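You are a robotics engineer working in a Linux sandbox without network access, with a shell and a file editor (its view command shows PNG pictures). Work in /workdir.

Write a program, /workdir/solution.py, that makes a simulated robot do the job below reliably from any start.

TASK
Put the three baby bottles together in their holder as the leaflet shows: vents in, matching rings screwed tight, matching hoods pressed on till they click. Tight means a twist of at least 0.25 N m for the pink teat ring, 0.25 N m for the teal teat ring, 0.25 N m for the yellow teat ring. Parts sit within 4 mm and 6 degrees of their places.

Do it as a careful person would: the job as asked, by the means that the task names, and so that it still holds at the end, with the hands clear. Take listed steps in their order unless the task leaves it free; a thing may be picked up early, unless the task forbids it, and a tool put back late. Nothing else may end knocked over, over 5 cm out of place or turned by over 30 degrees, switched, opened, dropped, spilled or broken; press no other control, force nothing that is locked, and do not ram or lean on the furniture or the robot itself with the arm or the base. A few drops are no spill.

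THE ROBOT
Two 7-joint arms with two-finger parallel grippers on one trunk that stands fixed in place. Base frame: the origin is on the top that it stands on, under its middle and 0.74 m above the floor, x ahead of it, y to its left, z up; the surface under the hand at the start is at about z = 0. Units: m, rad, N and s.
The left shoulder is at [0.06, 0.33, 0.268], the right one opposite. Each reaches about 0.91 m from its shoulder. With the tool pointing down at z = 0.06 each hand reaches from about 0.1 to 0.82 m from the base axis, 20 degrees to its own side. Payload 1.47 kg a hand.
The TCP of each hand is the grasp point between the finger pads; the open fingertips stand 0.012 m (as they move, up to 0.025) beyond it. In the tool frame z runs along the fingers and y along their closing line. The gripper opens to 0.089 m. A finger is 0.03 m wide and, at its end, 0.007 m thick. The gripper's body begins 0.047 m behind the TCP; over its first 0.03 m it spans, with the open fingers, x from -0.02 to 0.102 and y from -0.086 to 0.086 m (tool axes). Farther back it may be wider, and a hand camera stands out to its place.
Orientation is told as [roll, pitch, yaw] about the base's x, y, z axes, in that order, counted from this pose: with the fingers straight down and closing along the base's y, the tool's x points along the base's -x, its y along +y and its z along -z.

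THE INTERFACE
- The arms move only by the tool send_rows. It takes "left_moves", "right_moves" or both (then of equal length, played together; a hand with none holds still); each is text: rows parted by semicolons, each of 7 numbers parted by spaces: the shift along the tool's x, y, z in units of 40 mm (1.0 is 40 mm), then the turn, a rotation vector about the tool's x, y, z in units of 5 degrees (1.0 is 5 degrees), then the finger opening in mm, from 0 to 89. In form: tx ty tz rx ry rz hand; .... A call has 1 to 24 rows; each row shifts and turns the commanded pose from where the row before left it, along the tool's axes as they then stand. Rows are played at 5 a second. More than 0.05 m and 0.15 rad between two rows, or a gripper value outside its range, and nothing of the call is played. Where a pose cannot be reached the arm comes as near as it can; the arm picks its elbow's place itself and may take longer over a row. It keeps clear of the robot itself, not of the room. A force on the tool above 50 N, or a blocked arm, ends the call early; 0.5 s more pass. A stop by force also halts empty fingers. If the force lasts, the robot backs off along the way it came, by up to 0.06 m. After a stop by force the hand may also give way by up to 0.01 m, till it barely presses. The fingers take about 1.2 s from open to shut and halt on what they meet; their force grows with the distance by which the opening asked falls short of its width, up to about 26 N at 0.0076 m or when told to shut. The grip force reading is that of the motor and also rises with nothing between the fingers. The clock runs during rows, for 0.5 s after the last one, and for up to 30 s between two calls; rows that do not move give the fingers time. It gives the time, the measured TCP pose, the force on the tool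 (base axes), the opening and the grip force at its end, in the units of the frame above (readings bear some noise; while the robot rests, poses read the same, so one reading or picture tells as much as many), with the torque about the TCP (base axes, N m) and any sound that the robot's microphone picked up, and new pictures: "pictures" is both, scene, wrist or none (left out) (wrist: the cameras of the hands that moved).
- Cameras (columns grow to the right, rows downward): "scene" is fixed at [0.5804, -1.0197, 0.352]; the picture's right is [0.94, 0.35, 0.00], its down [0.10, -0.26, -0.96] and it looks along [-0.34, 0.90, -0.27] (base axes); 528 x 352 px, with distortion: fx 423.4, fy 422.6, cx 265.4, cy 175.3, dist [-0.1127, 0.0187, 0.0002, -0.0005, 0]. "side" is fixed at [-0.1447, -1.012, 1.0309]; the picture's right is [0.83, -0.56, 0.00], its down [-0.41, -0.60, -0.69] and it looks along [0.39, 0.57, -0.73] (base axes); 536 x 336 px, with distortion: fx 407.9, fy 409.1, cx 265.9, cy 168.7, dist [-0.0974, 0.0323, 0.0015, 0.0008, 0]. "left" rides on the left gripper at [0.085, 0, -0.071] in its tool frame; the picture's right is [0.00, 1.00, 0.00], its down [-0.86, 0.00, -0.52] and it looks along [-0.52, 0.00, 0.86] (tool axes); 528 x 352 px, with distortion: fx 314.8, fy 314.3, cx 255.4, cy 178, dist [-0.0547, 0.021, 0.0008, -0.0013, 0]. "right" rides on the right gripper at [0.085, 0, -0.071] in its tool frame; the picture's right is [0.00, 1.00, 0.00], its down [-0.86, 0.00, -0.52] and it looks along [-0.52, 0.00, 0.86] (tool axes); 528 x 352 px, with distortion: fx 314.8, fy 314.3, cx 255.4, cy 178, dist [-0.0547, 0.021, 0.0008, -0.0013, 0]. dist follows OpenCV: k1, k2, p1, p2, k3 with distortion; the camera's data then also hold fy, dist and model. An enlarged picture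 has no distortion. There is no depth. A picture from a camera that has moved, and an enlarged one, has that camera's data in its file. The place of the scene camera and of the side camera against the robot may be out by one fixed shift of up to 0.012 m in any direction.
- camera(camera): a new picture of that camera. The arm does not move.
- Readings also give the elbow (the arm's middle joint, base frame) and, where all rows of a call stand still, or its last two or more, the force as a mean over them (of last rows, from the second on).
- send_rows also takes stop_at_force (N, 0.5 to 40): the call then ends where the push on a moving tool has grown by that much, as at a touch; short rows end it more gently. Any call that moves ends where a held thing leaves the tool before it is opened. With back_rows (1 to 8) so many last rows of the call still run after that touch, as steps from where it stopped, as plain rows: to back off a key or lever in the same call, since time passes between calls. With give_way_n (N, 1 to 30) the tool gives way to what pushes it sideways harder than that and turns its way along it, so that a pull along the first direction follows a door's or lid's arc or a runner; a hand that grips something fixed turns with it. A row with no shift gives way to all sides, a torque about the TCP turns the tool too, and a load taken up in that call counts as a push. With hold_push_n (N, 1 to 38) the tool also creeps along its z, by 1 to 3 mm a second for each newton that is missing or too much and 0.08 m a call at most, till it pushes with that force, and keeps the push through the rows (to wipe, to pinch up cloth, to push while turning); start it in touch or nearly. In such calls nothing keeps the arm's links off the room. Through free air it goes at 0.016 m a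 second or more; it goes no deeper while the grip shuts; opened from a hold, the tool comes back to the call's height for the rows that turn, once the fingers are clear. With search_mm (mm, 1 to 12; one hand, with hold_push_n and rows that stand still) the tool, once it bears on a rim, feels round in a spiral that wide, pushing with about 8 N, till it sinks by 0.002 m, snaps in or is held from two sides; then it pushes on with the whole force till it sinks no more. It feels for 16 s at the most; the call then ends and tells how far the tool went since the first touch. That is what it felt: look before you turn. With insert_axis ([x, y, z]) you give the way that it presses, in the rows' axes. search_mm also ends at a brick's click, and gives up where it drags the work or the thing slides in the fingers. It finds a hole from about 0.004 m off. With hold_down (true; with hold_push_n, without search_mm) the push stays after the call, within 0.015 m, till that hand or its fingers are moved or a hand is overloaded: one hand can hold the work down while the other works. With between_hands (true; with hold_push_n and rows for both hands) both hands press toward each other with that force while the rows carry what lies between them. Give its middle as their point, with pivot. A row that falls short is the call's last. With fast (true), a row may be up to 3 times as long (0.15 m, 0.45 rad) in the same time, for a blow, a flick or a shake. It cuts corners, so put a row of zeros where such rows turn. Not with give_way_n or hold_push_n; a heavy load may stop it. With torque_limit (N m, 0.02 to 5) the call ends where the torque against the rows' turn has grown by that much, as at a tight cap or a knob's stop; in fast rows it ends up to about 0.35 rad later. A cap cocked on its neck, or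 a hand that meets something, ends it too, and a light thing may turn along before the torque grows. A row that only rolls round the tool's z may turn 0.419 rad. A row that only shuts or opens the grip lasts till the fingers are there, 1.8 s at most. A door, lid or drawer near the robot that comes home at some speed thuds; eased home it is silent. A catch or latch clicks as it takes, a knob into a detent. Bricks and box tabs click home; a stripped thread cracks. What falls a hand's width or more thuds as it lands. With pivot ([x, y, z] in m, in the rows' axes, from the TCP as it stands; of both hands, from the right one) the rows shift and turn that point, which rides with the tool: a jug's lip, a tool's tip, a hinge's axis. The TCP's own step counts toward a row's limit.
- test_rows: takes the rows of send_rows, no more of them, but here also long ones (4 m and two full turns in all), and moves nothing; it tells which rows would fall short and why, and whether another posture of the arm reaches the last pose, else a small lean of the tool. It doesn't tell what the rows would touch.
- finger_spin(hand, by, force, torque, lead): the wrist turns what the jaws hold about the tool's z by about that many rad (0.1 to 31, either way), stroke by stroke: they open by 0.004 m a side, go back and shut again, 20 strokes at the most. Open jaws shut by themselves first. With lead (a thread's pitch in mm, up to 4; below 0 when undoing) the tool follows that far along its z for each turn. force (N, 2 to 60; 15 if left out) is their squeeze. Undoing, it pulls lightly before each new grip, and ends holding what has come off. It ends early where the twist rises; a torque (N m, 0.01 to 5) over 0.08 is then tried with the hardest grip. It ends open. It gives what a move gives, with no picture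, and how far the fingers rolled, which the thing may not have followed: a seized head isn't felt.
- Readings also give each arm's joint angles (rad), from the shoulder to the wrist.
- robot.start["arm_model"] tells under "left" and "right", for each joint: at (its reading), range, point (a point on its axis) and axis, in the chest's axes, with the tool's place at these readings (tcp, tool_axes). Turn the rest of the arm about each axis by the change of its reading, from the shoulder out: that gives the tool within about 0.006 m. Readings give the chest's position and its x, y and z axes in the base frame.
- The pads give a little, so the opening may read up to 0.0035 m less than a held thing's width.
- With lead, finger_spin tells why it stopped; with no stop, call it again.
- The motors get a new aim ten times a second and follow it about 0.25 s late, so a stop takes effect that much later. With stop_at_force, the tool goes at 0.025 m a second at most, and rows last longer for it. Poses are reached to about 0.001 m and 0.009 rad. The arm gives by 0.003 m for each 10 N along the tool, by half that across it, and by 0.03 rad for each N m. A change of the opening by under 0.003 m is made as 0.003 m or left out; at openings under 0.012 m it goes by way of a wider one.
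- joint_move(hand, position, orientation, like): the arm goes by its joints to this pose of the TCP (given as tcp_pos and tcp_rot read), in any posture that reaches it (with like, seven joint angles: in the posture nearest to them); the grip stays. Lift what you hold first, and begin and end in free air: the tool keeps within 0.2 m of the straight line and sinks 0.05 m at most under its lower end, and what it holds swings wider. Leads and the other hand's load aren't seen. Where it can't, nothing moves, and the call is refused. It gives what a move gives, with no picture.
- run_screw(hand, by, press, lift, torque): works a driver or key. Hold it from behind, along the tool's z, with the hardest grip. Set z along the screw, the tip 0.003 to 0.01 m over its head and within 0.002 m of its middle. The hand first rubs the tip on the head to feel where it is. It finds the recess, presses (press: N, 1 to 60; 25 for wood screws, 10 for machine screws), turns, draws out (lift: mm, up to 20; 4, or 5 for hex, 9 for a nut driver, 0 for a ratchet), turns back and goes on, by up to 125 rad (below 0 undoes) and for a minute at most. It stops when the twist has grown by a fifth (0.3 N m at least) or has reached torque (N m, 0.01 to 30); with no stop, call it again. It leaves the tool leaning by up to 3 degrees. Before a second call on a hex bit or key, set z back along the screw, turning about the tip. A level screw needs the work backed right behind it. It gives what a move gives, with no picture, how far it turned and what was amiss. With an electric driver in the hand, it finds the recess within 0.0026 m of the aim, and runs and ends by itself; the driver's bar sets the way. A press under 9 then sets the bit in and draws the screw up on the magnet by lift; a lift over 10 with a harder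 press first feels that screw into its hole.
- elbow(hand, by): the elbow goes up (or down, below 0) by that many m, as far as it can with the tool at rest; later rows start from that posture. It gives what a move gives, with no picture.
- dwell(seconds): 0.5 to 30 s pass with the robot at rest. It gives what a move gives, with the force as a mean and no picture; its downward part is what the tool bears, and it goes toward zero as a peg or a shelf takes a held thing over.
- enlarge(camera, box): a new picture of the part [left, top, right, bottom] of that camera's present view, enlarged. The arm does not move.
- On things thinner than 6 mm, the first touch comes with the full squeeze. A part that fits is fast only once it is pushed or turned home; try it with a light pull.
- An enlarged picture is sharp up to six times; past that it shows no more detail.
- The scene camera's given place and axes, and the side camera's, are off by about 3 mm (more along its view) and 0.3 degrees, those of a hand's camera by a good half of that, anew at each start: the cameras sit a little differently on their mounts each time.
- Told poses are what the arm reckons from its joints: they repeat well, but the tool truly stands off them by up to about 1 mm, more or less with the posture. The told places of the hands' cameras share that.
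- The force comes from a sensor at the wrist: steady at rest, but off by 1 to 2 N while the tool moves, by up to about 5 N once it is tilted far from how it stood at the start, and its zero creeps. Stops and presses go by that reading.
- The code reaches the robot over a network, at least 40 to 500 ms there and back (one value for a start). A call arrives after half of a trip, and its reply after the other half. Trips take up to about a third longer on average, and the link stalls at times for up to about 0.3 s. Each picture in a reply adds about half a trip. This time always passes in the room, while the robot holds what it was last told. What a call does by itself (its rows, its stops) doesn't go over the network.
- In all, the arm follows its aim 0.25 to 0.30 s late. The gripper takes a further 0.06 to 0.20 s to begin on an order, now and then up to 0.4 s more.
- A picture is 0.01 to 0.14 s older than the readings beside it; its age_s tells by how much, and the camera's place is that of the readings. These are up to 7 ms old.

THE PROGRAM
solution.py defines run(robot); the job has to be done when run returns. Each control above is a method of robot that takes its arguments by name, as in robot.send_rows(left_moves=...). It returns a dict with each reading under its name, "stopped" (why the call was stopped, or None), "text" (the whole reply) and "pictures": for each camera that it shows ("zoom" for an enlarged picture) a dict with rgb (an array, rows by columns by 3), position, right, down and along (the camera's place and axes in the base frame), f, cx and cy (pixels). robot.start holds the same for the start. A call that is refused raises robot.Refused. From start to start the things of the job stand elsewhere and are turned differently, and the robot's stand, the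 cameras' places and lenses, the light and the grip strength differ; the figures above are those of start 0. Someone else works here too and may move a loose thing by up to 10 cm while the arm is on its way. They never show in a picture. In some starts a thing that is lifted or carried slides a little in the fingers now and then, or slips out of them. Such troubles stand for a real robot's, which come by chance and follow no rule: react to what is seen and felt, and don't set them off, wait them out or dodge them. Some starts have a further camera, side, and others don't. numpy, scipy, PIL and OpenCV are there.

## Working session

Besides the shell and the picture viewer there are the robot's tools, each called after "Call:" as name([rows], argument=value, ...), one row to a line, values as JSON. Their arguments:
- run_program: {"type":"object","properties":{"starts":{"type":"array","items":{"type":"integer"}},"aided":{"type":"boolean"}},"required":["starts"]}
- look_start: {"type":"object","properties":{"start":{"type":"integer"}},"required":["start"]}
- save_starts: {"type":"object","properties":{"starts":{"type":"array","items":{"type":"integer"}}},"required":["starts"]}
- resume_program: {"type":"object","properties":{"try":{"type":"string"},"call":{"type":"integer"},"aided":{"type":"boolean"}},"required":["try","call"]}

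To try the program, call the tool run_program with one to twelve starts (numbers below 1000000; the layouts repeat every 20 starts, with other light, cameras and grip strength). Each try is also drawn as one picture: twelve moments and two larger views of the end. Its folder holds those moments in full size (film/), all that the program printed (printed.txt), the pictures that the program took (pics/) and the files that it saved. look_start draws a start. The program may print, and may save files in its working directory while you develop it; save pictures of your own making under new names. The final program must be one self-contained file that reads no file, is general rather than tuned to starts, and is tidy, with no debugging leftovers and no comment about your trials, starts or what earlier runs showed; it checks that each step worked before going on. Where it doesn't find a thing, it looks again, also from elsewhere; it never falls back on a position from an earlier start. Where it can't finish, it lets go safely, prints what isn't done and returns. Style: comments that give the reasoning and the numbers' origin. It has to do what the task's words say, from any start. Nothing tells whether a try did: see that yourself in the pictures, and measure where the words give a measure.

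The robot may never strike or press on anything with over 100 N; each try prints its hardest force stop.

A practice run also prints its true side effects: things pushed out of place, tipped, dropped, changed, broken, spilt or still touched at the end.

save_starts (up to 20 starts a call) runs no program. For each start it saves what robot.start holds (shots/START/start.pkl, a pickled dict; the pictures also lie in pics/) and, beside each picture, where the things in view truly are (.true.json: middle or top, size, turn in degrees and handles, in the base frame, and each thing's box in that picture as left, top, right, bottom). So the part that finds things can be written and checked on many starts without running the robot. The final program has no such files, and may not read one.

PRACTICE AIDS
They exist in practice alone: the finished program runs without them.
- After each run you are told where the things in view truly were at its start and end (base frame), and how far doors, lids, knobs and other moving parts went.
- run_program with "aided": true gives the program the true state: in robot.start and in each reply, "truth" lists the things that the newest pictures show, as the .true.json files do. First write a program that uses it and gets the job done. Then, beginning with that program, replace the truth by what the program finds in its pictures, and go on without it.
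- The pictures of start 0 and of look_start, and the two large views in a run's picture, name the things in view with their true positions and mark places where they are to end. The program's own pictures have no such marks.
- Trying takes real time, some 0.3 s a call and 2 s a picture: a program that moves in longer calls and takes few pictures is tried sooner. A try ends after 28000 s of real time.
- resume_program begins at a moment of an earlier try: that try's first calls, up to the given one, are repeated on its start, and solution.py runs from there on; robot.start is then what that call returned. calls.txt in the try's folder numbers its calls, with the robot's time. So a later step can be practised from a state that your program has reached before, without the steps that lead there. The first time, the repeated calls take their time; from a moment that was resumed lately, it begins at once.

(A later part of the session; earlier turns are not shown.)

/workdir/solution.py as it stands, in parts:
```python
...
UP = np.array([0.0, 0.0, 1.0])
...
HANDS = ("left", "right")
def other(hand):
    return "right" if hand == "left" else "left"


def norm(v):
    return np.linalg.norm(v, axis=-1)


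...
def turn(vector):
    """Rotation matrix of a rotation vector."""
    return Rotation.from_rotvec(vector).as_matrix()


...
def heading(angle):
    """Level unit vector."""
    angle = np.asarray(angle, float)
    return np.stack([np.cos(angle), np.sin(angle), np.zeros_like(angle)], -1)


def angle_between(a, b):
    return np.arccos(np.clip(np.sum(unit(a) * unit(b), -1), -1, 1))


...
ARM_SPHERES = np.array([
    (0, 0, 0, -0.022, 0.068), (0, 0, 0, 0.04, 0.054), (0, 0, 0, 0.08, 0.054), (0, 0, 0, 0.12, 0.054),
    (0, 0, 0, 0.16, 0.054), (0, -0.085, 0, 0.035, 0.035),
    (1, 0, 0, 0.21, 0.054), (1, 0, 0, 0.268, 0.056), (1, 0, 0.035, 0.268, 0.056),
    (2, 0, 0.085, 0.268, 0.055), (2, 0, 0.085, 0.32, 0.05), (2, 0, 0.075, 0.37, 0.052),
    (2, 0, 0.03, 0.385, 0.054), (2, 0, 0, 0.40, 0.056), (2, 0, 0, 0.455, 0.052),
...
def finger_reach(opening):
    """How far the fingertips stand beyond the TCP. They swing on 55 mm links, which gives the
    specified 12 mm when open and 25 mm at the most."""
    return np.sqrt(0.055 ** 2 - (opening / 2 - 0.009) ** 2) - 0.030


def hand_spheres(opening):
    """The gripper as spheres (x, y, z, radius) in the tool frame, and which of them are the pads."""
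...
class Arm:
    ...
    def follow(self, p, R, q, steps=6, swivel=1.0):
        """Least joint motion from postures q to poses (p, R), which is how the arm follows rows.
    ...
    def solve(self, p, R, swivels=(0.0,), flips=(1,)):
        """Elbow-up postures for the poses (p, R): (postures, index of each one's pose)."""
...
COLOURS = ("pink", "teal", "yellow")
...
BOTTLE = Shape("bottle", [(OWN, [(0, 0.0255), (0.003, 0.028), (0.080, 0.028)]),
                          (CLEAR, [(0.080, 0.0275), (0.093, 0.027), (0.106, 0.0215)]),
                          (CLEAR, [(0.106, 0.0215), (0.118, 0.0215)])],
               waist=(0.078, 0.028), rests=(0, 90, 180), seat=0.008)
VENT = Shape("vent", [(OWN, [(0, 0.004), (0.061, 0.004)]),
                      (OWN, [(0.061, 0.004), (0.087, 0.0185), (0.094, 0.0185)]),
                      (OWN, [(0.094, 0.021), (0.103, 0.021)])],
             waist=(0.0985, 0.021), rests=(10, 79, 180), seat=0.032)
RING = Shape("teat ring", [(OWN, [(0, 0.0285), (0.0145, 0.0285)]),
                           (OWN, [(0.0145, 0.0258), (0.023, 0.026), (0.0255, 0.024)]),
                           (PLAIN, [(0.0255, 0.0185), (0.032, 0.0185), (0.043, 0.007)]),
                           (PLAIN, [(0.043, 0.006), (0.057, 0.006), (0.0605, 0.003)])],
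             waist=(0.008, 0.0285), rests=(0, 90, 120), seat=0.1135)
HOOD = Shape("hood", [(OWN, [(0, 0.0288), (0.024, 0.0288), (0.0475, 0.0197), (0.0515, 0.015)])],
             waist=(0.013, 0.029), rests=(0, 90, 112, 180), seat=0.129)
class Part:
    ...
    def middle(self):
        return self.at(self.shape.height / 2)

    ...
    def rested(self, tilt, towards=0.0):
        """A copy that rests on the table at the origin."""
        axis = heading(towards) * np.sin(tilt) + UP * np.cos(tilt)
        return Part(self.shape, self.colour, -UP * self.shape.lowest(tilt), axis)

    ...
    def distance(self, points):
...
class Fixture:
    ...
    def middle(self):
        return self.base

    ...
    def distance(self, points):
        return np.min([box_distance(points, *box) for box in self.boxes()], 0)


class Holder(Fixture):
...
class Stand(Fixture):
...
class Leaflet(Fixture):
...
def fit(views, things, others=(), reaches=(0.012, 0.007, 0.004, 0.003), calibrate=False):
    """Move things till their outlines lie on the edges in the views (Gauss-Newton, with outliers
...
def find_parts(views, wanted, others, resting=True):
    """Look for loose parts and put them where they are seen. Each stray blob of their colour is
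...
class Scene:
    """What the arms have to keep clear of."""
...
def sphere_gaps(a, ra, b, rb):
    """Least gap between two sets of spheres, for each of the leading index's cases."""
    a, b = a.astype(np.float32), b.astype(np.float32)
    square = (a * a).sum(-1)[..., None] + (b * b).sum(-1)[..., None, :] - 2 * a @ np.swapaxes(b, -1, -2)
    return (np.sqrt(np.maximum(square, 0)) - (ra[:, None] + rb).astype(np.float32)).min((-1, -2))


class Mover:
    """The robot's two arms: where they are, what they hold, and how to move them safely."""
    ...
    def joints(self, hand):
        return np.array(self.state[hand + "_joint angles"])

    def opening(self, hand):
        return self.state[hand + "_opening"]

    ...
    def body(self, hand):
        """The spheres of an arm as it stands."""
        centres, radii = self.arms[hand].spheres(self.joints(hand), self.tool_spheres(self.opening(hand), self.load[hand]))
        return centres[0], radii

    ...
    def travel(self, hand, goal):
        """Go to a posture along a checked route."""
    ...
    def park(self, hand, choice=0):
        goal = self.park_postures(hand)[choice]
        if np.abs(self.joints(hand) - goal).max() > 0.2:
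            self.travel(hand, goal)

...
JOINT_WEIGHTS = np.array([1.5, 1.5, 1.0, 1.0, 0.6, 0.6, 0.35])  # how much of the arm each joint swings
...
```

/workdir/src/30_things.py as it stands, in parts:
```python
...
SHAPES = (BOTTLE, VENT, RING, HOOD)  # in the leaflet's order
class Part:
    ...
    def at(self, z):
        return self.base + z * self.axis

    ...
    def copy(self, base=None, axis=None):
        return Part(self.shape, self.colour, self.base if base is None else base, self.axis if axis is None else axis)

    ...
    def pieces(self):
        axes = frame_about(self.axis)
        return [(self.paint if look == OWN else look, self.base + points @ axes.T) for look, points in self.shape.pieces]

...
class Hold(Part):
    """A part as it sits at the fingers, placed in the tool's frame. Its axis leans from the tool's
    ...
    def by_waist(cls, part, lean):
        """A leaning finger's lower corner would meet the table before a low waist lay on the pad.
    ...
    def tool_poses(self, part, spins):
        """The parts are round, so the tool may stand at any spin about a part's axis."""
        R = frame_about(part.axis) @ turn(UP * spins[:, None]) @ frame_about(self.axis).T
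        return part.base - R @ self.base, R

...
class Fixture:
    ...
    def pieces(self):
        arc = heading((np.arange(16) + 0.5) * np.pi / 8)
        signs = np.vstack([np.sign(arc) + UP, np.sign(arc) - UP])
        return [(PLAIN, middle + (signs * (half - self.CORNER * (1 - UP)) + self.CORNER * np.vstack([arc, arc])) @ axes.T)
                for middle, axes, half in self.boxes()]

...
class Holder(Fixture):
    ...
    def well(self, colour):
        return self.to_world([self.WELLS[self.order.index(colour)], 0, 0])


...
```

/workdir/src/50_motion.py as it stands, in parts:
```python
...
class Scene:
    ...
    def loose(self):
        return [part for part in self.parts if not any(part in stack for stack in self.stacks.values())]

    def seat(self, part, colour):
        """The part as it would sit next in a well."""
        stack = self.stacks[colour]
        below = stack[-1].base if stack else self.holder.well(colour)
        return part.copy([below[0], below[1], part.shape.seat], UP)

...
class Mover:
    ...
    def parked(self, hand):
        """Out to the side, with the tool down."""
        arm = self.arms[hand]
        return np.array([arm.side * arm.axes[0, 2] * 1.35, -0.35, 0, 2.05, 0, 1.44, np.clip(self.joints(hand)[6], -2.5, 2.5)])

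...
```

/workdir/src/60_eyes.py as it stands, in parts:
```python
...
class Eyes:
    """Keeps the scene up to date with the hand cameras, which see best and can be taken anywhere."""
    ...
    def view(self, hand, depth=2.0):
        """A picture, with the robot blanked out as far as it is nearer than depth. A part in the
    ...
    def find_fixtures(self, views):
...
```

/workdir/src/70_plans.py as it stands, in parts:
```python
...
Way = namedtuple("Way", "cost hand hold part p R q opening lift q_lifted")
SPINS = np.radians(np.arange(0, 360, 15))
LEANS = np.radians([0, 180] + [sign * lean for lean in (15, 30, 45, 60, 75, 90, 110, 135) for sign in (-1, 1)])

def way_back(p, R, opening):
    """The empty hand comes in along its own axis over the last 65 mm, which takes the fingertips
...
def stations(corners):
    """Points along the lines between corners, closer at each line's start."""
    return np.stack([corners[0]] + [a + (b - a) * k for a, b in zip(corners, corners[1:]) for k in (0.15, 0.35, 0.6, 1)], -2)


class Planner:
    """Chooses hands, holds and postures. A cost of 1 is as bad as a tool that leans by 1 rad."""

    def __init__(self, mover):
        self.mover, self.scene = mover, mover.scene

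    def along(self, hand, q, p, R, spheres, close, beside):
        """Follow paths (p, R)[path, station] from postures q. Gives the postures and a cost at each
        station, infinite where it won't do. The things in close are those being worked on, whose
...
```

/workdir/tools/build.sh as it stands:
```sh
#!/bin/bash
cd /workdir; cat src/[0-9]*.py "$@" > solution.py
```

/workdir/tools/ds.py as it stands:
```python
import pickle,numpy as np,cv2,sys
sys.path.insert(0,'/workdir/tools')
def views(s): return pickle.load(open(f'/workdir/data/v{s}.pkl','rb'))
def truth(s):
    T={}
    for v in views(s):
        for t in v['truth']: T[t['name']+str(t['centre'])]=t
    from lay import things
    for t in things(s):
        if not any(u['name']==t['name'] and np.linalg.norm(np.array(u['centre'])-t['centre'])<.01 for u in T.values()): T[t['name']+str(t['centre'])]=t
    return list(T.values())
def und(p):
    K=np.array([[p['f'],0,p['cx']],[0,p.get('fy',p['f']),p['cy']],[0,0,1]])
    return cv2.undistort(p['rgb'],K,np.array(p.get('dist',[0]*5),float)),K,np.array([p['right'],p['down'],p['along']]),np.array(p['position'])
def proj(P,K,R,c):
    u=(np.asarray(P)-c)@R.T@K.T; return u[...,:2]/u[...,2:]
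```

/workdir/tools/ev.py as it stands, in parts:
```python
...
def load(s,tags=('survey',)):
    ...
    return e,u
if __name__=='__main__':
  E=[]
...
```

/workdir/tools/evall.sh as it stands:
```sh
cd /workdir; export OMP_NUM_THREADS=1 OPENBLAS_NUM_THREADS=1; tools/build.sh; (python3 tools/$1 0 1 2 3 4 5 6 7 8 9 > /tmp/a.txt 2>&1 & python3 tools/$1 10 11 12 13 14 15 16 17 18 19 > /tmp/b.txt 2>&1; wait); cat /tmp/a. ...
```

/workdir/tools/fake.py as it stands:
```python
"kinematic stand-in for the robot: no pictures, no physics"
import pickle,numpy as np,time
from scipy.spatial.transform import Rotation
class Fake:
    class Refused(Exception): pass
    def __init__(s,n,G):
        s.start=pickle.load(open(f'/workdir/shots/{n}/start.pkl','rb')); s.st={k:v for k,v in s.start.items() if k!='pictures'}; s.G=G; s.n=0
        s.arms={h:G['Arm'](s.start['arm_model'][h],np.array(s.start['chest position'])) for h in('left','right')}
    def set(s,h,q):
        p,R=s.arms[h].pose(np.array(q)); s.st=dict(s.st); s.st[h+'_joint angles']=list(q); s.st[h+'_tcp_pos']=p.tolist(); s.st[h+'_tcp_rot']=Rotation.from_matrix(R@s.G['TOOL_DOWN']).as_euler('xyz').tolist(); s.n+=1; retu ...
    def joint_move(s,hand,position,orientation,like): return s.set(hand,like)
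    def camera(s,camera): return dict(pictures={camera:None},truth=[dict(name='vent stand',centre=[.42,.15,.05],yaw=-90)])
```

```bash
cd /workdir && python3 - <<'EOF'
s=open('src/70_plans.py').read()
s=s[:s.index("class Planner:")]+'''def arc(p, R, centre, angles):
    """Poses swung clockwise, as seen from above, about the upright through centre."""
    swing = turn(-UP * np.asarray(angles)[:, None])
    return centre + (swing @ (p - centre)[..., None, :, None])[..., 0], swing @ R[..., None, :, :]


class Planner:
    """Chooses hands, holds and postures for the scene as it stands. A cost of 1 is as bad as a
    tool that leans by 1 rad. The arm that is not being planned for is taken as parked."""

    def __init__(self, mover):
        self.mover, self.scene, self.known = mover, mover.scene, {}

    def along(self, hand, q, p, R, spheres, skip, close):
        """Follow paths (p, R)[path, station] from postures q. Gives the postures and a cost at each
        station, infinite where it won't do. The things in close are those being worked on, whose
        places are known to a millimetre; the others get 2.5 mm at least, and 20 mm if they can."""
        mover, arm, shape = self.mover, self.mover.arms[hand], p.shape[:2]
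        p, R = p.reshape(-1, 3), np.broadcast_to(R, shape + (3, 3)).reshape(-1, 3, 3)
        q, good = arm.follow(p, R, np.repeat(q, shape[1], 0), steps=9)
        things, table, robot = mover.gaps(hand, q, spheres, [skip, *close], mover.body(other(hand), mover.parked(other(hand))))
        points = p[:, None] + spheres[:, :3] @ np.swapaxes(R, 1, 2)
        for thing in close:
            good &= (thing.distance(points) - spheres[:, 3]).min(1) > 0.001
        good &= (things > 0.0025) & (table > 0.002) & (robot > 0.01) & (arm.room(q) > 0)
        tight = np.clip(1 - np.array([things / 0.02, robot / 0.04, arm.room(q) / 0.3]), 0, 1)
        cost = np.where(good, [1.5, 1, 0.5] @ tight ** 2, np.inf).reshape(shape)
        q = q.reshape(shape + (7,))
        # Near a singular posture the joints race, and the robot would not follow as reckoned.
        cost[:, 1:] += np.where(np.abs(np.diff(q, axis=1)).max(2) > 0.6, np.inf, 0)
        return q, cost

    def ways(self, hand, hold, part, gape, under=(), lift=None):
        """The ways for a hand to come to a part with its fingers wider by gape, and if a lift is
        given, to go along that with the part; the best first."""
        opening, shut = hold.width + gape, hand_spheres(hold.width)
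        p, R = hold.tool_poses(part, SPINS)
        points = p[:, None] + shut[:, :3] @ np.swapaxes(R, 1, 2)
        free = (np.minimum(self.scene.distance(points, [hold.part]), points[..., 2]) - shut[:, 3]).min(1) > 0.001
        q, index = self.mover.arms[hand].solve(p[free], R[free], (0, 0.7, -0.7), (1, -1)) if free.any() else ((), ())
        if not len(q):
            return []
        p, R = p[free][index], R[free][index]
        back, cost = self.along(hand, q, stations([p, *way_back(p, R, opening)]), R[:, None], hand_spheres(opening),
                                hold.part, [part, *under])
        cost, lifted = cost.max(1), q
        if lift is not None:
            path, more = self.along(hand, q, stations([p + step for step in lift]), R[:, None], shut, hold.part, under)
            cost, lifted = np.maximum(cost, more.max(1)), path[:, -1]
        # Best are an upright tool, level jaws, an upright elbow, a plain wrist and a short way there.
        cost += angle_between(R[..., 2], -UP) ** 2 + 2 * R[:, 2, 1] ** 2 + np.abs(q) @ [0, 0, 0.15, 0, 0.08, 0, 0.03]
        cost += 0.04 * norm((q - self.mover.joints(hand)) * JOINT_WEIGHTS) + 30 * (0.02 - gape)
        return [Way(cost[i], hand, hold, part, p[i], R[i], back[i], opening, lift, lifted[i])
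                for i in np.argsort(cost) if cost[i] < np.inf]

    def lifts(self, part, skip):
        """Paths that take a part up to travel height: straight up, or else drawn out from under
        something first."""
        spheres = part.spheres()
        top = UP * max(part.shape.entry + 0.05, Mover.TRAVEL_HEIGHT - (spheres[:, 2] - spheres[:, 3]).min())
        straight, paths = [0 * UP, top], []
        for path in [straight] + [[0 * UP, 0.008 * UP, 0.008 * UP + out, top + out] for far in (0.03, 0.06, 0.1)
                                  for out in far * heading(SPINS[::2])]:
            steps = np.vstack([np.linspace(a, b, 30) for a, b in zip(path, path[1:])])
            gaps = (self.scene.distance(spheres[:, :3] + steps[:, None], skip) - spheres[:, 3]).min(1)
            if gaps.min() > min(0.003, gaps[0] - 0.001):
                if path is straight:
                    break
                paths.append((norm(path[2]) - 4 * min(gaps[-30:].min(), 0.012), path))
        return [path for _, path in sorted(paths, key=lambda pair: pair[0])[:5]] or [straight]

    def carrying(self, hand, hold, pose, under=()):
        """The ways to take a part up from a pose, which are also those to set it down there."""
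        if under and hold.shape is VENT:
            pose = self.over_rim(hold, pose)
        found = []
        for lift, gape in itertools.product(self.lifts(pose, [hold.part, *under]), (0.02, 0.011)):
            if not found or (found[0].cost > 1.5 and gape < 0.02):
                found = sorted(found + self.ways(hand, hold, pose, gape, under, lift), key=lambda way: way.cost)
        return found

    @staticmethod
    def over_rim(hold, seat):
        """The fingers reach below a vent's flange, so it is let go where they clear the bottle's
        rim by 3 mm, and slides home by its weight."""
        pads = hand_spheres(hold.width)
        pads = pads[pads[:, 2] > -0.02]
        lowest = seat.base[2] + ((pads[:, :3] - hold.base) @ hold.axis - pads[:, 3]).min()
        return seat.copy(seat.base + UP * max(BOTTLE.seat + BOTTLE.height + 0.003 - lowest, 0))

    def transfer(self, part, start, end, under=()):
        """Ways to pick a part up at start and to put it at end with the same hold, or None."""
        def options(hand, lean, pose, below):
            key = hand, lean, part, pose
            if key not in self.known:
                self.known[key] = self.carrying(hand, Hold.by_waist(part, lean), pose, below)
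            return self.known[key]

        def least_cost(lean):
            return (abs(lean) - start.tilt) ** 2 + (abs(lean) - end.tilt) ** 2

        best, cost = None, 7.0
        for lean, hand in itertools.product(sorted(LEANS, key=least_cost), HANDS):
            # Between them the two ends always cost some 0.4 more than their leaning does.
            if least_cost(lean) + 0.4 < cost and self.known.get((hand, lean, part, end), True):
                picks = options(hand, lean, start, ())
                puts = picks and options(hand, lean, end, under)
                if puts and picks[0].cost + puts[0].cost < cost:
                    best, cost = (picks, puts), picks[0].cost + puts[0].cost
        return best

    def table_poses(self, part):
        """Poses on free spots of the table that both arms reach; its usual way of resting first."""
        spots = np.array([(x, y, 0) for x in np.arange(0.14, 0.53, 0.025) for y in np.arange(-0.35, 0.36, 0.025)])
        room = self.scene.distance(spots + 0.02 * UP, [part])
        score, chosen = np.minimum(room, 0.11) - 0.12 * norm(spots - [0.33, 0, 0]) - (room < 0.05), []
        for i in np.argsort(-score):
            if score[i] > -0.5 and len(chosen) < 5 and all(norm(spots[i] - spot) > 0.1 for spot in chosen):
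                chosen.append(spots[i])
        for tilt, spot in itertools.product(part.shape.rests[:1 if part.shape is VENT else 2], chosen):
            for towards in SPINS[::4] if tilt else [0]:
                pose = part.rested(tilt, towards, spot)
                if (self.scene.distance(pose.spheres()[:, :3], [part]) - pose.spheres()[:, 3]).min() > 0.015:
                    yield pose

    def detour(self, part, seat, under):
        """A transfer to a pose on the table from which the part can be taken to its seat, or None."""
        for pose in self.table_poses(part):
            first = self.transfer(part, part, pose)
            if first and self.transfer(part, pose, seat, under):
                return first

    def pressing(self, stack):
        """Ways to bring the shut fingertips 5 mm over a hood's flat top; if the tool has to lean,
        their lower corner goes over the middle."""
        hood = stack[-1]
        holds = [Hold(hood, lean, HOOD.height, -0.012 * np.sign(lean), finger_reach(0.012) + 0.005, 0.012)
                 for lean in np.radians([0, -15, 15, -30, 30])]
        return sorted((way for hand in HANDS for hold in holds for way in self.ways(hand, hold, hood, 0, stack[:-1])),
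                      key=lambda way: way.cost)

    def steadying(self, hand, stack):
        """Ways to hold a bottle from the side, midway between the holder and the ring. The camera
        goes underneath, to be out of the other hand's way; it lets the tool lean by 60 degrees."""
        found = {}
        for lean in np.radians([-60, -48, -36]):
            ways = self.ways(hand, Hold(stack[0], lean, 0.058, 0, 0.004, BOTTLE.waist[1]), stack[0], 0.012, stack[1:])
            for way in ways:  # for each spin, the best with the elbow leaning either way
                found.setdefault((lean, *way.p.round(5), round(way.q[0, 2] / 0.7)), way)
        return sorted(found.values(), key=lambda way: way.cost - 0.8 * angle_between(way.R[:, 2], -UP) ** 2)[:30]

    def screwing(self, stack):
        """A bottle spins in its well, so it takes both hands. Gives plans, the best first: (cost,
        the way of the hand that turns the ring, its stroke in rad, the way of the steadying hand)."""
        ring, plans, angles = stack[-1], [], np.arange(0, 2.1, 0.25)
        steadying = {hand: self.steadying(other(hand), stack) for hand in HANDS}
        for lean, hand in itertools.product(np.radians([0, -15, 15, -30, 30]), HANDS):
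            hold = Hold.by_waist(ring, lean)
            ways = self.ways(hand, hold, ring, 0.012, stack[:-1])[:50] if steadying[hand] else []
            if not ways or (lean and len(plans) > 3):
                continue
            spheres = hand_spheres(ways[0].opening)
            p, R, back = (np.array([getattr(way, name) for way in ways]) for name in ("p", "R", "q"))
            stroke, cost = self.along(hand, back[:, 0], *arc(p, R, ring.base, angles), spheres, ring, stack[:-1])
            centres, radii = self.padded(hand, np.concatenate([stroke, back], 1), spheres)
            for steady in steadying[hand]:
                theirs, their_radii = self.padded(steady.hand, steady.q, hand_spheres(steady.opening))
                gaps = sphere_gaps(centres, radii, theirs[0], their_radii)
                # The turning hand waits at its hover while the other comes in.
                waiting = sphere_gaps(centres[:, -1:], radii, theirs, their_radii).min(1)
                clear = (gaps[:, :len(angles)] > 0.002) & (cost < np.inf)
                length = angles[np.maximum(np.cumprod(clear, 1).sum(1) - 1, 0)]
                length *= (gaps[:, len(angles):].min(1) > 0.002) & (waiting > 0.005)
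                total = [way.cost + steady.cost for way in ways] + 1.5 / np.maximum(length, 1e-3)
                best = np.argmin(total)
                if length[best] > 0:
                    plans.append((total[best], ways[best], length[best], steady))
        return sorted(plans, key=lambda plan: plan[0])

    def padded(self, hand, q, spheres):
        """An arm's spheres, those of its links 8 mm fatter: the robot places its elbow itself."""
        centres, radii = self.mover.arms[hand].spheres(q.reshape(-1, 7), spheres)
        return centres.reshape(q.shape[:-1] + (-1, 3)), radii + 0.008 * (np.arange(len(radii)) < len(ARM_SPHERES))


'''
open('src/70_plans.py','w').write(s)
EOF
cat > tools/pl.py <<'EOF'
"offline test of the planner on perceived layouts (kinematic fake)"
import sys,time,pickle,os; sys.path.insert(0,'/workdir/tools'); sys.path.insert(0,'/workdir')
import ds, solution as S
from solution import *
from fake import Fake
def scene_of(s):
    f=f'/workdir/data/scene{s}.pkl'; sc=Scene()
    if not os.path.exists(f):
        fk=Fake(s,vars(S)); m=Mover(fk,sc); e=Eyes(m); V=[]
        for v in ds.views(s):
            m.state=v['state']; fk.camera=lambda camera:dict(pictures={camera:v['pic']}); V.append(e.view(v['hand']))
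        e.find_fixtures(V); find_parts(V,sc.parts,sc.things())
        fit(V,[t for t in sc.things() if t is not sc.leaflet],sc.things(),reaches=(.008,.006,.005,.004,.003,.003),calibrate=True)
        pickle.dump(([(p.base,p.axis,p.seen) for p in sc.parts],[(x.base,x.yaw) for x in(sc.holder,sc.stand,sc.leaflet)]),open(f,'wb'))
    P,F=pickle.load(open(f,'rb'))
    for p,(b,a,seen) in zip(sc.parts,P): p.base,p.axis,p.seen=b,a,seen; assert seen
    sc.holder,sc.stand,sc.leaflet=Holder(*F[0]),Stand(*F[1]),Leaflet(*F[2]); sc.holder.order=list(COLOURS)
    return sc
def lean(w): return round(np.degrees(np.arctan2(w.hold.axis[0],-w.hold.axis[2])))
def go(m,ways,loaded=False):
    m.use(ways[0].hand)
    for k,w in enumerate(ways[:4]):
        if m.travel(w.hand,w.q_lifted if loaded else w.q[-1]): return w,'*'*k
    return ways[0],'NOROUTE'
if __name__=='__main__':
  for s in map(int,sys.argv[1:]):
    sc=scene_of(s); fk=Fake(s,vars(S)); m=Mover(fk,sc); m.use('left'); m.use('right'); t0=time.time(); o='%2d '%s
    def put(h,q,op): fk.set(h,q); fk.st[h+'_opening']=op; m.state=fk.st
    for shape in SHAPES:
        o+='\n    '+shape.name[:4]+' '; t1=time.time()
        for _ in range(6):
            todo=[(p,c) for p in sc.loose() if p.shape is shape for c in COLOURS if p.colour in('blue',c) and len(sc.stacks[c])==SHAPES.index(shape)]
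            if not todo: break
            pl=Planner(m); seats={c:sc.seat(p,c) for p,c in todo}; plan=None
            for p,c in todo:
                plan=pl.transfer(p,p,seats[c],[sc.holder,*sc.stacks[c]])
                if plan: break
            direct=bool(plan)
            if not plan:
                for p,c in todo:
                    plan=pl.detour(p,seats[c],[sc.holder,*sc.stacks[c]])
                    if plan: break
            if not plan: o+=' FAIL %s'%p; p.put(seats[c]); sc.stacks[c].append(p); continue
            h=plan[0][0].hand; put(h,m.joints(h),plan[0][0].opening)
            a,r1=go(m,plan[0]); put(h,a.q_lifted,a.hold.width); m.load[h]=a.hold; p.seen=False
            b,r2=go(m,plan[1],True); m.load[h]=None; put(h,b.q[-1],b.opening); p.put(seats[c] if direct else b.part)
            o+=' | %s%s %s%d %.1f%s %.1f%s%s'%('' if direct else 'DETOUR ',c[0],h[0].upper(),lean(a),a.cost,r1,b.cost,r2,' dog' if len(a.lift)>2 else '')
            if not direct: continue
            sc.stacks[c].append(p)
            if shape is RING:
                p.base[2]=.1155; plans=Planner(m).screwing(sc.stacks[c]); ok='NOPLAN'
                for k,(cost,w,L,st) in enumerate(plans[:6]):
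                    m.use(w.hand); put(w.hand,m.joints(w.hand),w.opening); put(st.hand,m.joints(st.hand),st.opening); ok='NOROUTE'
                    if m.travel(w.hand,w.q[-1]) and m.travel(st.hand,st.q[-1]): ok='%s%d/%d L%.2f c%.1f n%d'%(w.hand[0].upper(),lean(w),lean(st),L,cost,len(plans))+'*'*k; break
                o+=' [%s]'%ok
                if plans and not m.park(st.hand): o+='NOPARK'
                p.base[2]=.1135
            if shape is HOOD:
                W=Planner(m).pressing(sc.stacks[c]); o+=' [%s]'%(W and '%s%d'%(W[0].hand[0].upper(),lean(W[0])))
        o+='  t%.0f'%(time.time()-t1)
    print(o,'calls',fk.n,flush=True)
EOF
export OMP_NUM_THREADS=1 OPENBLAS_NUM_THREADS=1; tools/build.sh && time python3 tools/pl.py 0 4
```

```text
 0 
    bott  | p L0 0.1 0.2 | t L0 0.1 0.0 | y L0 0.0 0.0  t1
    vent  | p L-75 0.3 1.9 | t L-60 0.2 1.2 | y L-90 1.3 2.8  t3
    teat  | p R-30 0.7 0.4 [L0/-60 L1.50 c3.0 n16] | t R0 0.1 0.1 [L15/-60 L1.75 c3.8 n5] | y L-15 0.2 0.1 [R0/-60 L1.50 c3.1 n29]  t9
    hood  | p R0 0.1 0.1 [R0] | t R0 0.9 0.0 [R0] | y R0 0.3 0.0 [R0]  t5 calls 105
 4 
    bott  | p R0 0.2 0.1 | t L0 0.1 0.2 | y L0 0.0 0.0  t2
    vent  | p R-60 0.5 1.3 | t R60 0.2 1.4 | y L60 0.9 1.4 dog  t5
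    teat  | p R0 0.1 0.1 [R0/-60 L1.50 c3.0 n21] | t L0 0.2 0.2 [R0/-60 L1.50 c3.7 n6] | y R-15 0.2 0.1 [NOPLAN]  t7
    hood  | p R0 0.1 0.0 [R0] | t L0 0.2 0.2 [L0] | y L0 0.1 0.0 [L0]  t5 calls 110/workdir/solution.py:1044: UserWarning: Gimbal lock detected. Setting third angle to zero since it is not possible to uniquely determine all angles.
  if all(self.leg(hand, q) for q in legs):
/workdir/solution.py:936: UserWarning: Gimbal lock detected. Setting third angle to zero since it is not possible to uniquely determine all angles.
  self.state = getattr(self.robot, name)(**arguments)
/workdir/tools/pl.py:46: UserWarning: Gimbal lock detected. Setting third angle to zero since it is not possible to uniquely determine all angles.
  b,r2=go(m,plan[1],True); m.load[h]=None; put(h,b.q[-1],b.opening); p.put(seats[c] if direct else b.part)

real	1m2.069s
user	0m59.098s
sys	0m3.002s
```

```bash
cd /workdir && sed -i 's/(15, 30, 45, 60, 75, 90, 110, 135)/(15, 30, 40, 50, 60, 72, 87, 110, 135)/' src/70_plans.py && cat > /tmp/d.py <<'EOF'
import sys; sys.path.insert(0,'/workdir/tools')
from pl import *
sc=scene_of(0); fk=Fake(0,vars(S)); m=Mover(fk,sc); m.use('left'); m.use('right')
for p in sc.parts[:3]: p.put(sc.seat(p,p.colour)); sc.stacks[p.colour].append(p)
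pl=Planner(m)
for v in sc.parts[3:6]:
    print(v.base.round(4),np.degrees(v.tilt).round(1),v.at(.0985).round(4))
    for l in (-30,30,-40,40,-50,50,-60,60,-72):
        H=Hold.by_waist(v,np.radians(l)); o=''
        for h in HANDS:
            a=pl.carrying(h,H,v); b=pl.carrying(h,H,sc.seat(v,'pink'),[sc.holder,*sc.stacks['pink']])
            o+=' %s %s'%(a and round(a[0].cost,2),b and round(b[0].cost,2))
        print(l,o,(pl.over_rim(H,sc.seat(v,'pink')).base[2]-.032).round(4))
EOF
tools/build.sh; python3 /tmp/d.py 2>&1 | sed 's/np.float64//g'
```

```text
[ 0.3994 -0.1337  0.0036] 79.4 [ 0.4582 -0.0568  0.0218]
-30  [] 0.51 [] 0.38 0.0134
30  [] 0.46 [] 0.49 0.0134
-40  [] 0.74 [] 0.6 0.0146
40  [] 0.76 [] 0.71 0.0146
-50  [] 1.02 [] 0.87 0.0154
50  [] 1.03 [] 1.0 0.0154
-60  1.42 1.37 1.51 1.21 0.0158
60  1.42 1.3 1.36 1.38 0.0158
-72  0.43 1.87 0.48 1.7 0.0158
[ 0.5266 -0.2133  0.0033] 79.3 [ 0.5087 -0.1182  0.0216]
-30  [] 0.51 [] 0.38 0.0134
30  [] 0.46 [] 0.49 0.0134
-40  [] 0.74 [] 0.6 0.0146
40  [] 0.76 [] 0.71 0.0146
-50  1.13 1.02 1.12 0.87 0.0154
50  [] 1.03 [] 1.0 0.0154
-60  0.32 1.37 0.34 1.21 0.0158
60  [] 1.3 [] 1.38 0.0158
-72  0.19 1.87 0.21 1.7 0.0158
[0.5822 0.2887 0.0046] 79.0 [0.5304 0.2071 0.0234]
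-30  [] 0.51 [] 0.38 0.0134
30  [] 0.46 [] 0.49 0.0134
-40  [] 0.74 [] 0.6 0.0146
40  [] 0.76 [] 0.71 0.0146
-50  [] 1.02 [] 0.87 0.0154
50  [] 1.03 [] 1.0 0.0154
-60  [] 1.37 [] 1.21 0.0158
60  [] 1.3 [] 1.38 0.0158
-72  [] 1.87 [] 1.7 0.0158
```

```bash
cd /workdir && time bash tools/evall.sh pl.py 2>&1 | grep -v -e Warning -e "^  [a-z]"
```

```text
 0 
    bott  | p L0 0.1 0.2 | t L0 0.1 0.0 | y L0 0.0 0.0  t1
    vent  | p L72 0.3 1.7 | t L-60 0.2 1.3 | y L-87 1.3 2.5  t3
    teat  | p R-30 0.7 0.4 [L0/-60 L1.50 c3.0 n16] | t R0 0.1 0.1 [L15/-60 L1.75 c3.8 n5] | y L-15 0.2 0.1 [R0/-60 L1.50 c3.1 n29]  t9
    hood  | p R0 0.1 0.1 [R0] | t R0 0.9 0.0 [R0] | y R0 0.3 0.0 [R0]  t5 calls 108
 1 
    bott  | p R0 0.2 0.2 | t L0 0.1 0.2 | y L0 0.0 0.0  t2
    vent  | p L40 0.7 0.7 | t L-40 0.7 0.6 | DETOUR y L135 2.6 1.3 | y L40 0.6 0.7  t4
    teat  | p R0 0.1 0.1 [L0/-60 L1.50 c3.1 n11] | t L0 0.0 0.0 [NOPLAN] | y L0 0.0 0.0 [R0/-60 L1.50 c3.0 n29]  t5
    hood  | p R0 0.9 0.0 [R0] | t R0 0.1 0.0 [R0] | y L0 0.2 0.1 [L0]  t7 calls 112
 2 
    bott  | p L0 0.1 0.2 | t L0 0.1 0.0 | y L0 0.1 0.0  t1
    vent  | p L-60 0.4 1.3 | t L-50 0.6 0.9 | y L-72 0.8 1.8  t3
    teat  | p R-15 0.1 0.2 [L0/-60 L1.50 c3.0 n19] | t R-15 0.2 0.2 [NOPLAN] | y R0 0.1 0.1 [L0/-60 L1.50 c3.1 n30]  t11
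    hood  | p R-15 0.2 0.2 [R0] | t R0 0.1 0.0 [R0] | y R-30 0.7 0.4 [R0]  t8 calls 104
 3 
    bott  | p L0 0.1 0.2 | t L0 0.1 0.0 | y L0 0.0 0.0  t1
    vent  | p L-72 0.6 1.8 | t L-60 0.7 1.2 FAIL blue vent  t2
    teat  | p L0 0.2 0.1 [L0/-60 L1.50 c2.9 n10] | t R0 0.1 0.1 [R0/-60 L1.50 c3.4 n7] | y R-30 0.4 0.3 [L0/-60 L1.50 c3.4 n8]  t14
    hood  | p L0 0.1 0.0 [L0] | t R0 0.1 0.1 [R0] | y R-15 0.3 0.1 [R0]  t5 calls 102
 4 
    bott  | p R0 0.2 0.1 | t L0 0.1 0.2 | y L0 0.0 0.0  t2
    vent  | p R-60 0.5 1.3 | t R50 0.3 1.0 | y L60 0.9 1.4 dog  t6
    teat  | p R0 0.1 0.1 [R0/-60 L1.50 c3.0 n21] | t L0 0.2 0.2 [R0/-60 L1.50 c3.7 n6] | y R-15 0.2 0.1 [NOPLAN]  t7
    hood  | p R0 0.1 0.0 [R0] | t L0 0.2 0.2 [L0] | y L0 0.1 0.0 [L0]  t5 calls 110
 5 
    bott  | p R-15 0.3 0.2 | t L0 0.2 0.2 | y R0 0.2 0.1  t2
    vent  | p R-40 0.9 0.5 | t R-50 0.8 0.8 | y L-40 0.8 0.7  t2
    teat  | p R-30 0.7 0.4 [L0/-60 L1.50 c3.3 n14] | t R0 0.1 0.2 [R0/-60 L1.50 c3.6 n6] | y R0 0.1 0.0 [R0/-60 L1.50 c3.7 n7*]  t12
    hood  | p R-15 0.2 0.1 [R0] | t R0 0.1 0.0 [R0] | y R-30 0.9 0.3 [R0]  t8 calls 114
 6 
    bott  | p L-15 0.4 0.3 | t L0 0.2 0.1 | y L0 0.0 0.0  t3
    vent  | p L72 0.2 1.7 | t L60 0.2 1.1 | y R-60 0.4 1.3  t3
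    teat  | p R0 0.1 0.1 [L0/-60 L1.50 c3.1 n14] | t R-30 0.4 0.4 [NOPLAN] | y R-15 0.5 0.1 [L0/-60 L1.50 c3.3 n16]  t10
    hood  | p R0 0.1 0.1 [R0] | t R0 0.1 0.0 [R0] | y R0 0.1 0.0 [R0]  t5 calls 100
 7 
    bott  | p L-15 0.2 0.2 | t L-15 0.5 0.1 | y L0 0.1 0.0  t2
    vent  | p L-50 0.4 0.8 | t L-50 0.6 0.8 | y L-30 1.0 0.3  t2
    teat  | p L0 0.0 0.2 [NOROUTE] | t L0 0.1 0.1 [NOPLAN] | y L0 0.1 0.0 [L0/-60 L1.50 c3.0 n10]  t25
    hood  | p L0 0.1 0.1 [L0] | t R0 0.2 0.2 [R0] | y R0 0.9 0.0 [R0]  t7 calls 104
 8 
    bott  | p L0 0.1 0.2 | t L0 0.1 0.0 | y L0 0.0 0.0  t1
    vent  | p R-60 0.4 1.2 | t R-40 0.7 0.5 | y R-60 0.6 1.2  t2
    teat  | p R0 0.1 0.1 [L0/-60 L1.50 c3.1 n9] | t R-15 0.2 0.2 [R0/-60 L1.50 c3.5 n6] | y L0 0.2 0.1 [L0/-60 L1.50 c3.4 n13]  t12
    hood  | p R0 0.1 0.1 [R0] | t R0 0.1 0.0 [R0] | y R-15 0.8 0.1 [R0]  t6 calls 110
 9 
    bott  | p L0 0.1 0.2 | t L0 0.8 0.0 | y L0 0.0 0.0  t3
    vent  | p L60 0.5 1.2 | t L60 0.7 1.2 dog | y L-72 0.5 1.8  t6
    teat  | p R-30 0.5 0.4 [L0/-60 L1.50 c3.0 n15] | t R-15 0.6 0.2 [R0/-60 L1.50 c3.9 n6] | y R0 0.1 0.0 [L0/-60 L1.50 c3.3 n18]  t12
    hood  | p R-15 0.1 0.2 [R0] | t R0 0.1 0.0 [R0] | y L0 0.1 0.1 [L0]  t5 calls 115
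10 
    bott  | p R0 0.3 0.2 | t R0 0.2 0.0 | y R-15 0.3 0.1  t3
    vent  | p L-30 1.1 0.5 | t L-72 1.7 1.7 FAIL blue vent  t4
    teat  | p R-30 0.5 0.4 [L0/-60 L1.50 c3.1 n10] | t R0 0.1 0.1 [R0/-60 L1.50 c3.6 n6] | y L0 0.2 0.1 [L0/-60 L1.50 c3.4 n15]  t10
    hood  | p R0 0.1 0.1 [R0] | t R0 0.4 0.0 [R0] | y R15 0.8 0.1 [R0]  t6 calls 110
11 
    bott  | p L0 0.2 0.1 | t L0 0.8 0.0 | y L0 0.0 0.0  t2
    vent  | p L50 0.7 0.9 | t L-15 2.9 0.1 | y L-50 0.8 0.8 dog  t5
    teat  | p R0 0.1 0.2 [R0/-60 L1.50 c3.0 n27] | t L0 0.2 0.1 [NOPLAN] | y R0 0.1 0.2 [NOPLAN]  t4
    hood  | p L0 0.2 0.1 [L0] | t L-15 0.2 0.1 [L0] | y R0 0.1 0.2 [R0]  t5 calls 93
12 
    bott  | p L0 0.1 0.2 | t L0 0.8 0.0 | y L0 0.2 0.0  t4
    vent  | p L-40 0.7 0.6 | t L-15 0.7 0.1 | y L72 0.8 2.0 dog  t10
    teat  | p R-15 0.4 0.2 [R0/-60 L1.50 c3.0 n27] | t R-15 0.4 0.1 [NOPLAN] | y L0 0.2 0.2 [NOPLAN]  t5
    hood  | p R0 0.1 0.1 [R0] | t R0 0.1 0.0 [R0] | y R-30 0.4 0.4 [R0]  t7 calls 97
13 
    bott  | p L0 0.2 0.2 | t L0 0.8 0.0 | y L0 0.0 0.0  t3
    vent  | p L-30 1.8 0.4 | t R-40 0.8 0.6 | DETOUR y R135 2.6 1.4 dog | y R-72 0.2 1.7  t9
    teat  | p R0 0.1 0.1 [L0/-60 L1.50 c3.1 n9] | t R0 0.3 0.1 [R0/-60 L1.50 c3.8 n6] | y R-15 0.5 0.1 [L0/-60 L1.50 c3.4 n8]  t12
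    hood  | p L0 0.1 0.0 [L0] | t R0 0.1 0.1 [R0] | y R0 0.1 0.0 [R0]  t5 calls 114
14 
    bott  | p L-15 0.2 0.2 | t L0 0.4 0.0 | y L0 0.0 0.0  t2
    vent  | p L-60 0.8 1.2 | t L-40 0.8 0.5 | y L-50 0.6 0.8  t3
    teat  | p L-15 0.2 0.1 [L0/-60 L1.50 c3.0 n21] | t L-15 0.3 0.1 [R0/-60 L1.50 c3.6 n7] | y L0 0.2 0.1 [R0/-60 L1.50 c3.5 n6]  t8
    hood  | p L0 0.2 0.1 [L0] | t R0 0.1 0.1 [R0] | y L0 0.1 0.1 [L0]  t5 calls 106
15 
    bott  | p L-15 0.6 0.3 | t L0 0.8 0.1 | y L0 0.0 0.0  t5
    vent  | p L-40 0.7 0.6 | t L-50 0.4 0.8 FAIL blue vent  t1
    teat  | p R0 0.1 0.3 [NOROUTE] | t R-15 0.6 0.3 [NOPLAN] | y R-15 0.5 0.1 [R0/-60 L1.50 c3.2 n10]  t30
    hood  | p R0 0.3 0.2 [R0] | t R0 0.1 0.0 [R0] | y R0 0.1 0.0 [R0]  t5 calls 107
16 
    bott  | p L0 0.2 0.2 | t L0 0.2 0.0 | y L0 0.0 0.0  t1
    vent  | p L40 0.6 0.6 | t L-40 0.6 0.6 | y L-60 1.1 1.2  t4
    teat  | p R0 0.1 0.2 [L0/-60 L1.50 c3.1 n5] | t R-15 0.2 0.2 [NOPLAN] | y R0 0.1 0.0 [R0/-60 L1.50 c3.1 n23]  t6
    hood  | p R0 0.1 0.1 [R0] | t L0 0.2 0.2 [L0] | y R0 0.1 0.1 [R0]  t5 calls 98
17 
    bott  | p L-15 0.2 0.2 | t L-15 0.6 0.2 | y L0 0.2 0.0  t3
    vent  | p R-60 0.8 1.2 | t L-87 0.6 3.0 | y L40 0.7 0.7  t3
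    teat  | p R0 0.2 0.1 [L0/-60 L1.50 c3.1 n14] | t L0 0.0 0.0 [NOPLAN] | y L0 0.1 0.0 [R0/-60 L1.50 c3.1 n17]  t6
    hood  | p L0 0.2 0.1 [L0] | t R0 0.1 0.1 [R0] | y L0 0.1 0.1 [L0]  t5 calls 112
18 
    bott  | p L-15 0.2 0.3 | t L-15 0.4 0.1 | y L0 0.1 0.0  t2
    vent  | p L-40 0.7 0.6 | t L-60 1.0 1.2 | y L-50 0.9 0.8  t6
    teat  | p L0 0.0 0.1 [R0/-60 L1.50 c3.9 n9****]NOPARK | t L0 0.1 0.1 [L0/-60 L1.50 c4.0 n6] | y R0 0.1 0.1 [R0/-60 L1.50 c2.9 n24]  t42
    hood  | p R-15 0.7 0.1 [R0] | t R0 0.1 0.0 [R0] | y R0 0.1 0.0 [R0]  t6 calls 129
19 
    bott  | p L0 0.1 0.2 | t L-15 0.3 0.1 | y L0 0.0 0.0  t1
    vent  | p L40 0.6 0.6 FAIL blue vent FAIL blue vent  t2
    teat  | p R0 0.1 0.1 [L0/-60 L1.50 c3.1 n10] | t R0 0.1 0.1 [R0/-60 L1.50 c3.6 n6] | y R-15 0.3 0.1 [R0/-60 L1.50 c3.1 n25]  t8
    hood  | p R-15 0.7 0.1 [R0] | t R0 0.3 0.0 [R0] | y R0 0.1 0.0 [R0]  t5 calls 86
real	6m35.033s
user	11m54.776s
sys	0m24.485s
```

```bash
cd /workdir && cat > tools/top.py <<'EOF'
import sys; sys.path.insert(0,'/workdir/tools')
from pl import *
COL={'pink':(160,100,255),'teal':(180,200,0),'yellow':(0,210,255),'blue':(255,150,80)}
def top(sc,title,K=480):
    im=np.full((int(.95*K),int(1.4*K),3),(60,100,60),np.uint8)
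    px=lambda P:np.stack([(.7-P[...,1])*K,(.82-P[...,0])*K],-1)
    for t in [sc.mast]+sc.things()[::-1]:
        for k,(look,P) in enumerate(t.pieces()):
            if t is sc.mast and k>1: continue
            h=cv2.convexHull(px(P).astype(np.float32)).round().astype(np.int32)
            cv2.fillConvexPoly(im,h,COL[t.colour] if isinstance(t,Part) and look>5 else (220,220,220)); cv2.polylines(im,[h],True,(0,0,0))
    for y in(.33,-.33): cv2.circle(im,tuple(px(np.array([.06,y])).astype(int).tolist()),int(.063*K),(120,120,120),-1)
    for c in COLOURS: cv2.circle(im,tuple(px(sc.holder.well(c)).astype(int).tolist()),int(.028*K),COL[c],2)
    cv2.putText(im,title,(5,25),0,.9,(255,255,255),2); return im
if __name__=='__main__':
    ims=[top(scene_of(int(s)),s) for s in sys.argv[1:]]
    while len(ims)%3: ims.append(ims[0]*0)
    cv2.imwrite('/workdir/out/top.png',np.vstack([np.hstack(ims[i:i+3]) for i in range(0,len(ims),3)]))
EOF
python3 tools/top.py 3 10 15 19 1 2 4 6 7 11 12 18
```

```text
(no output)
```

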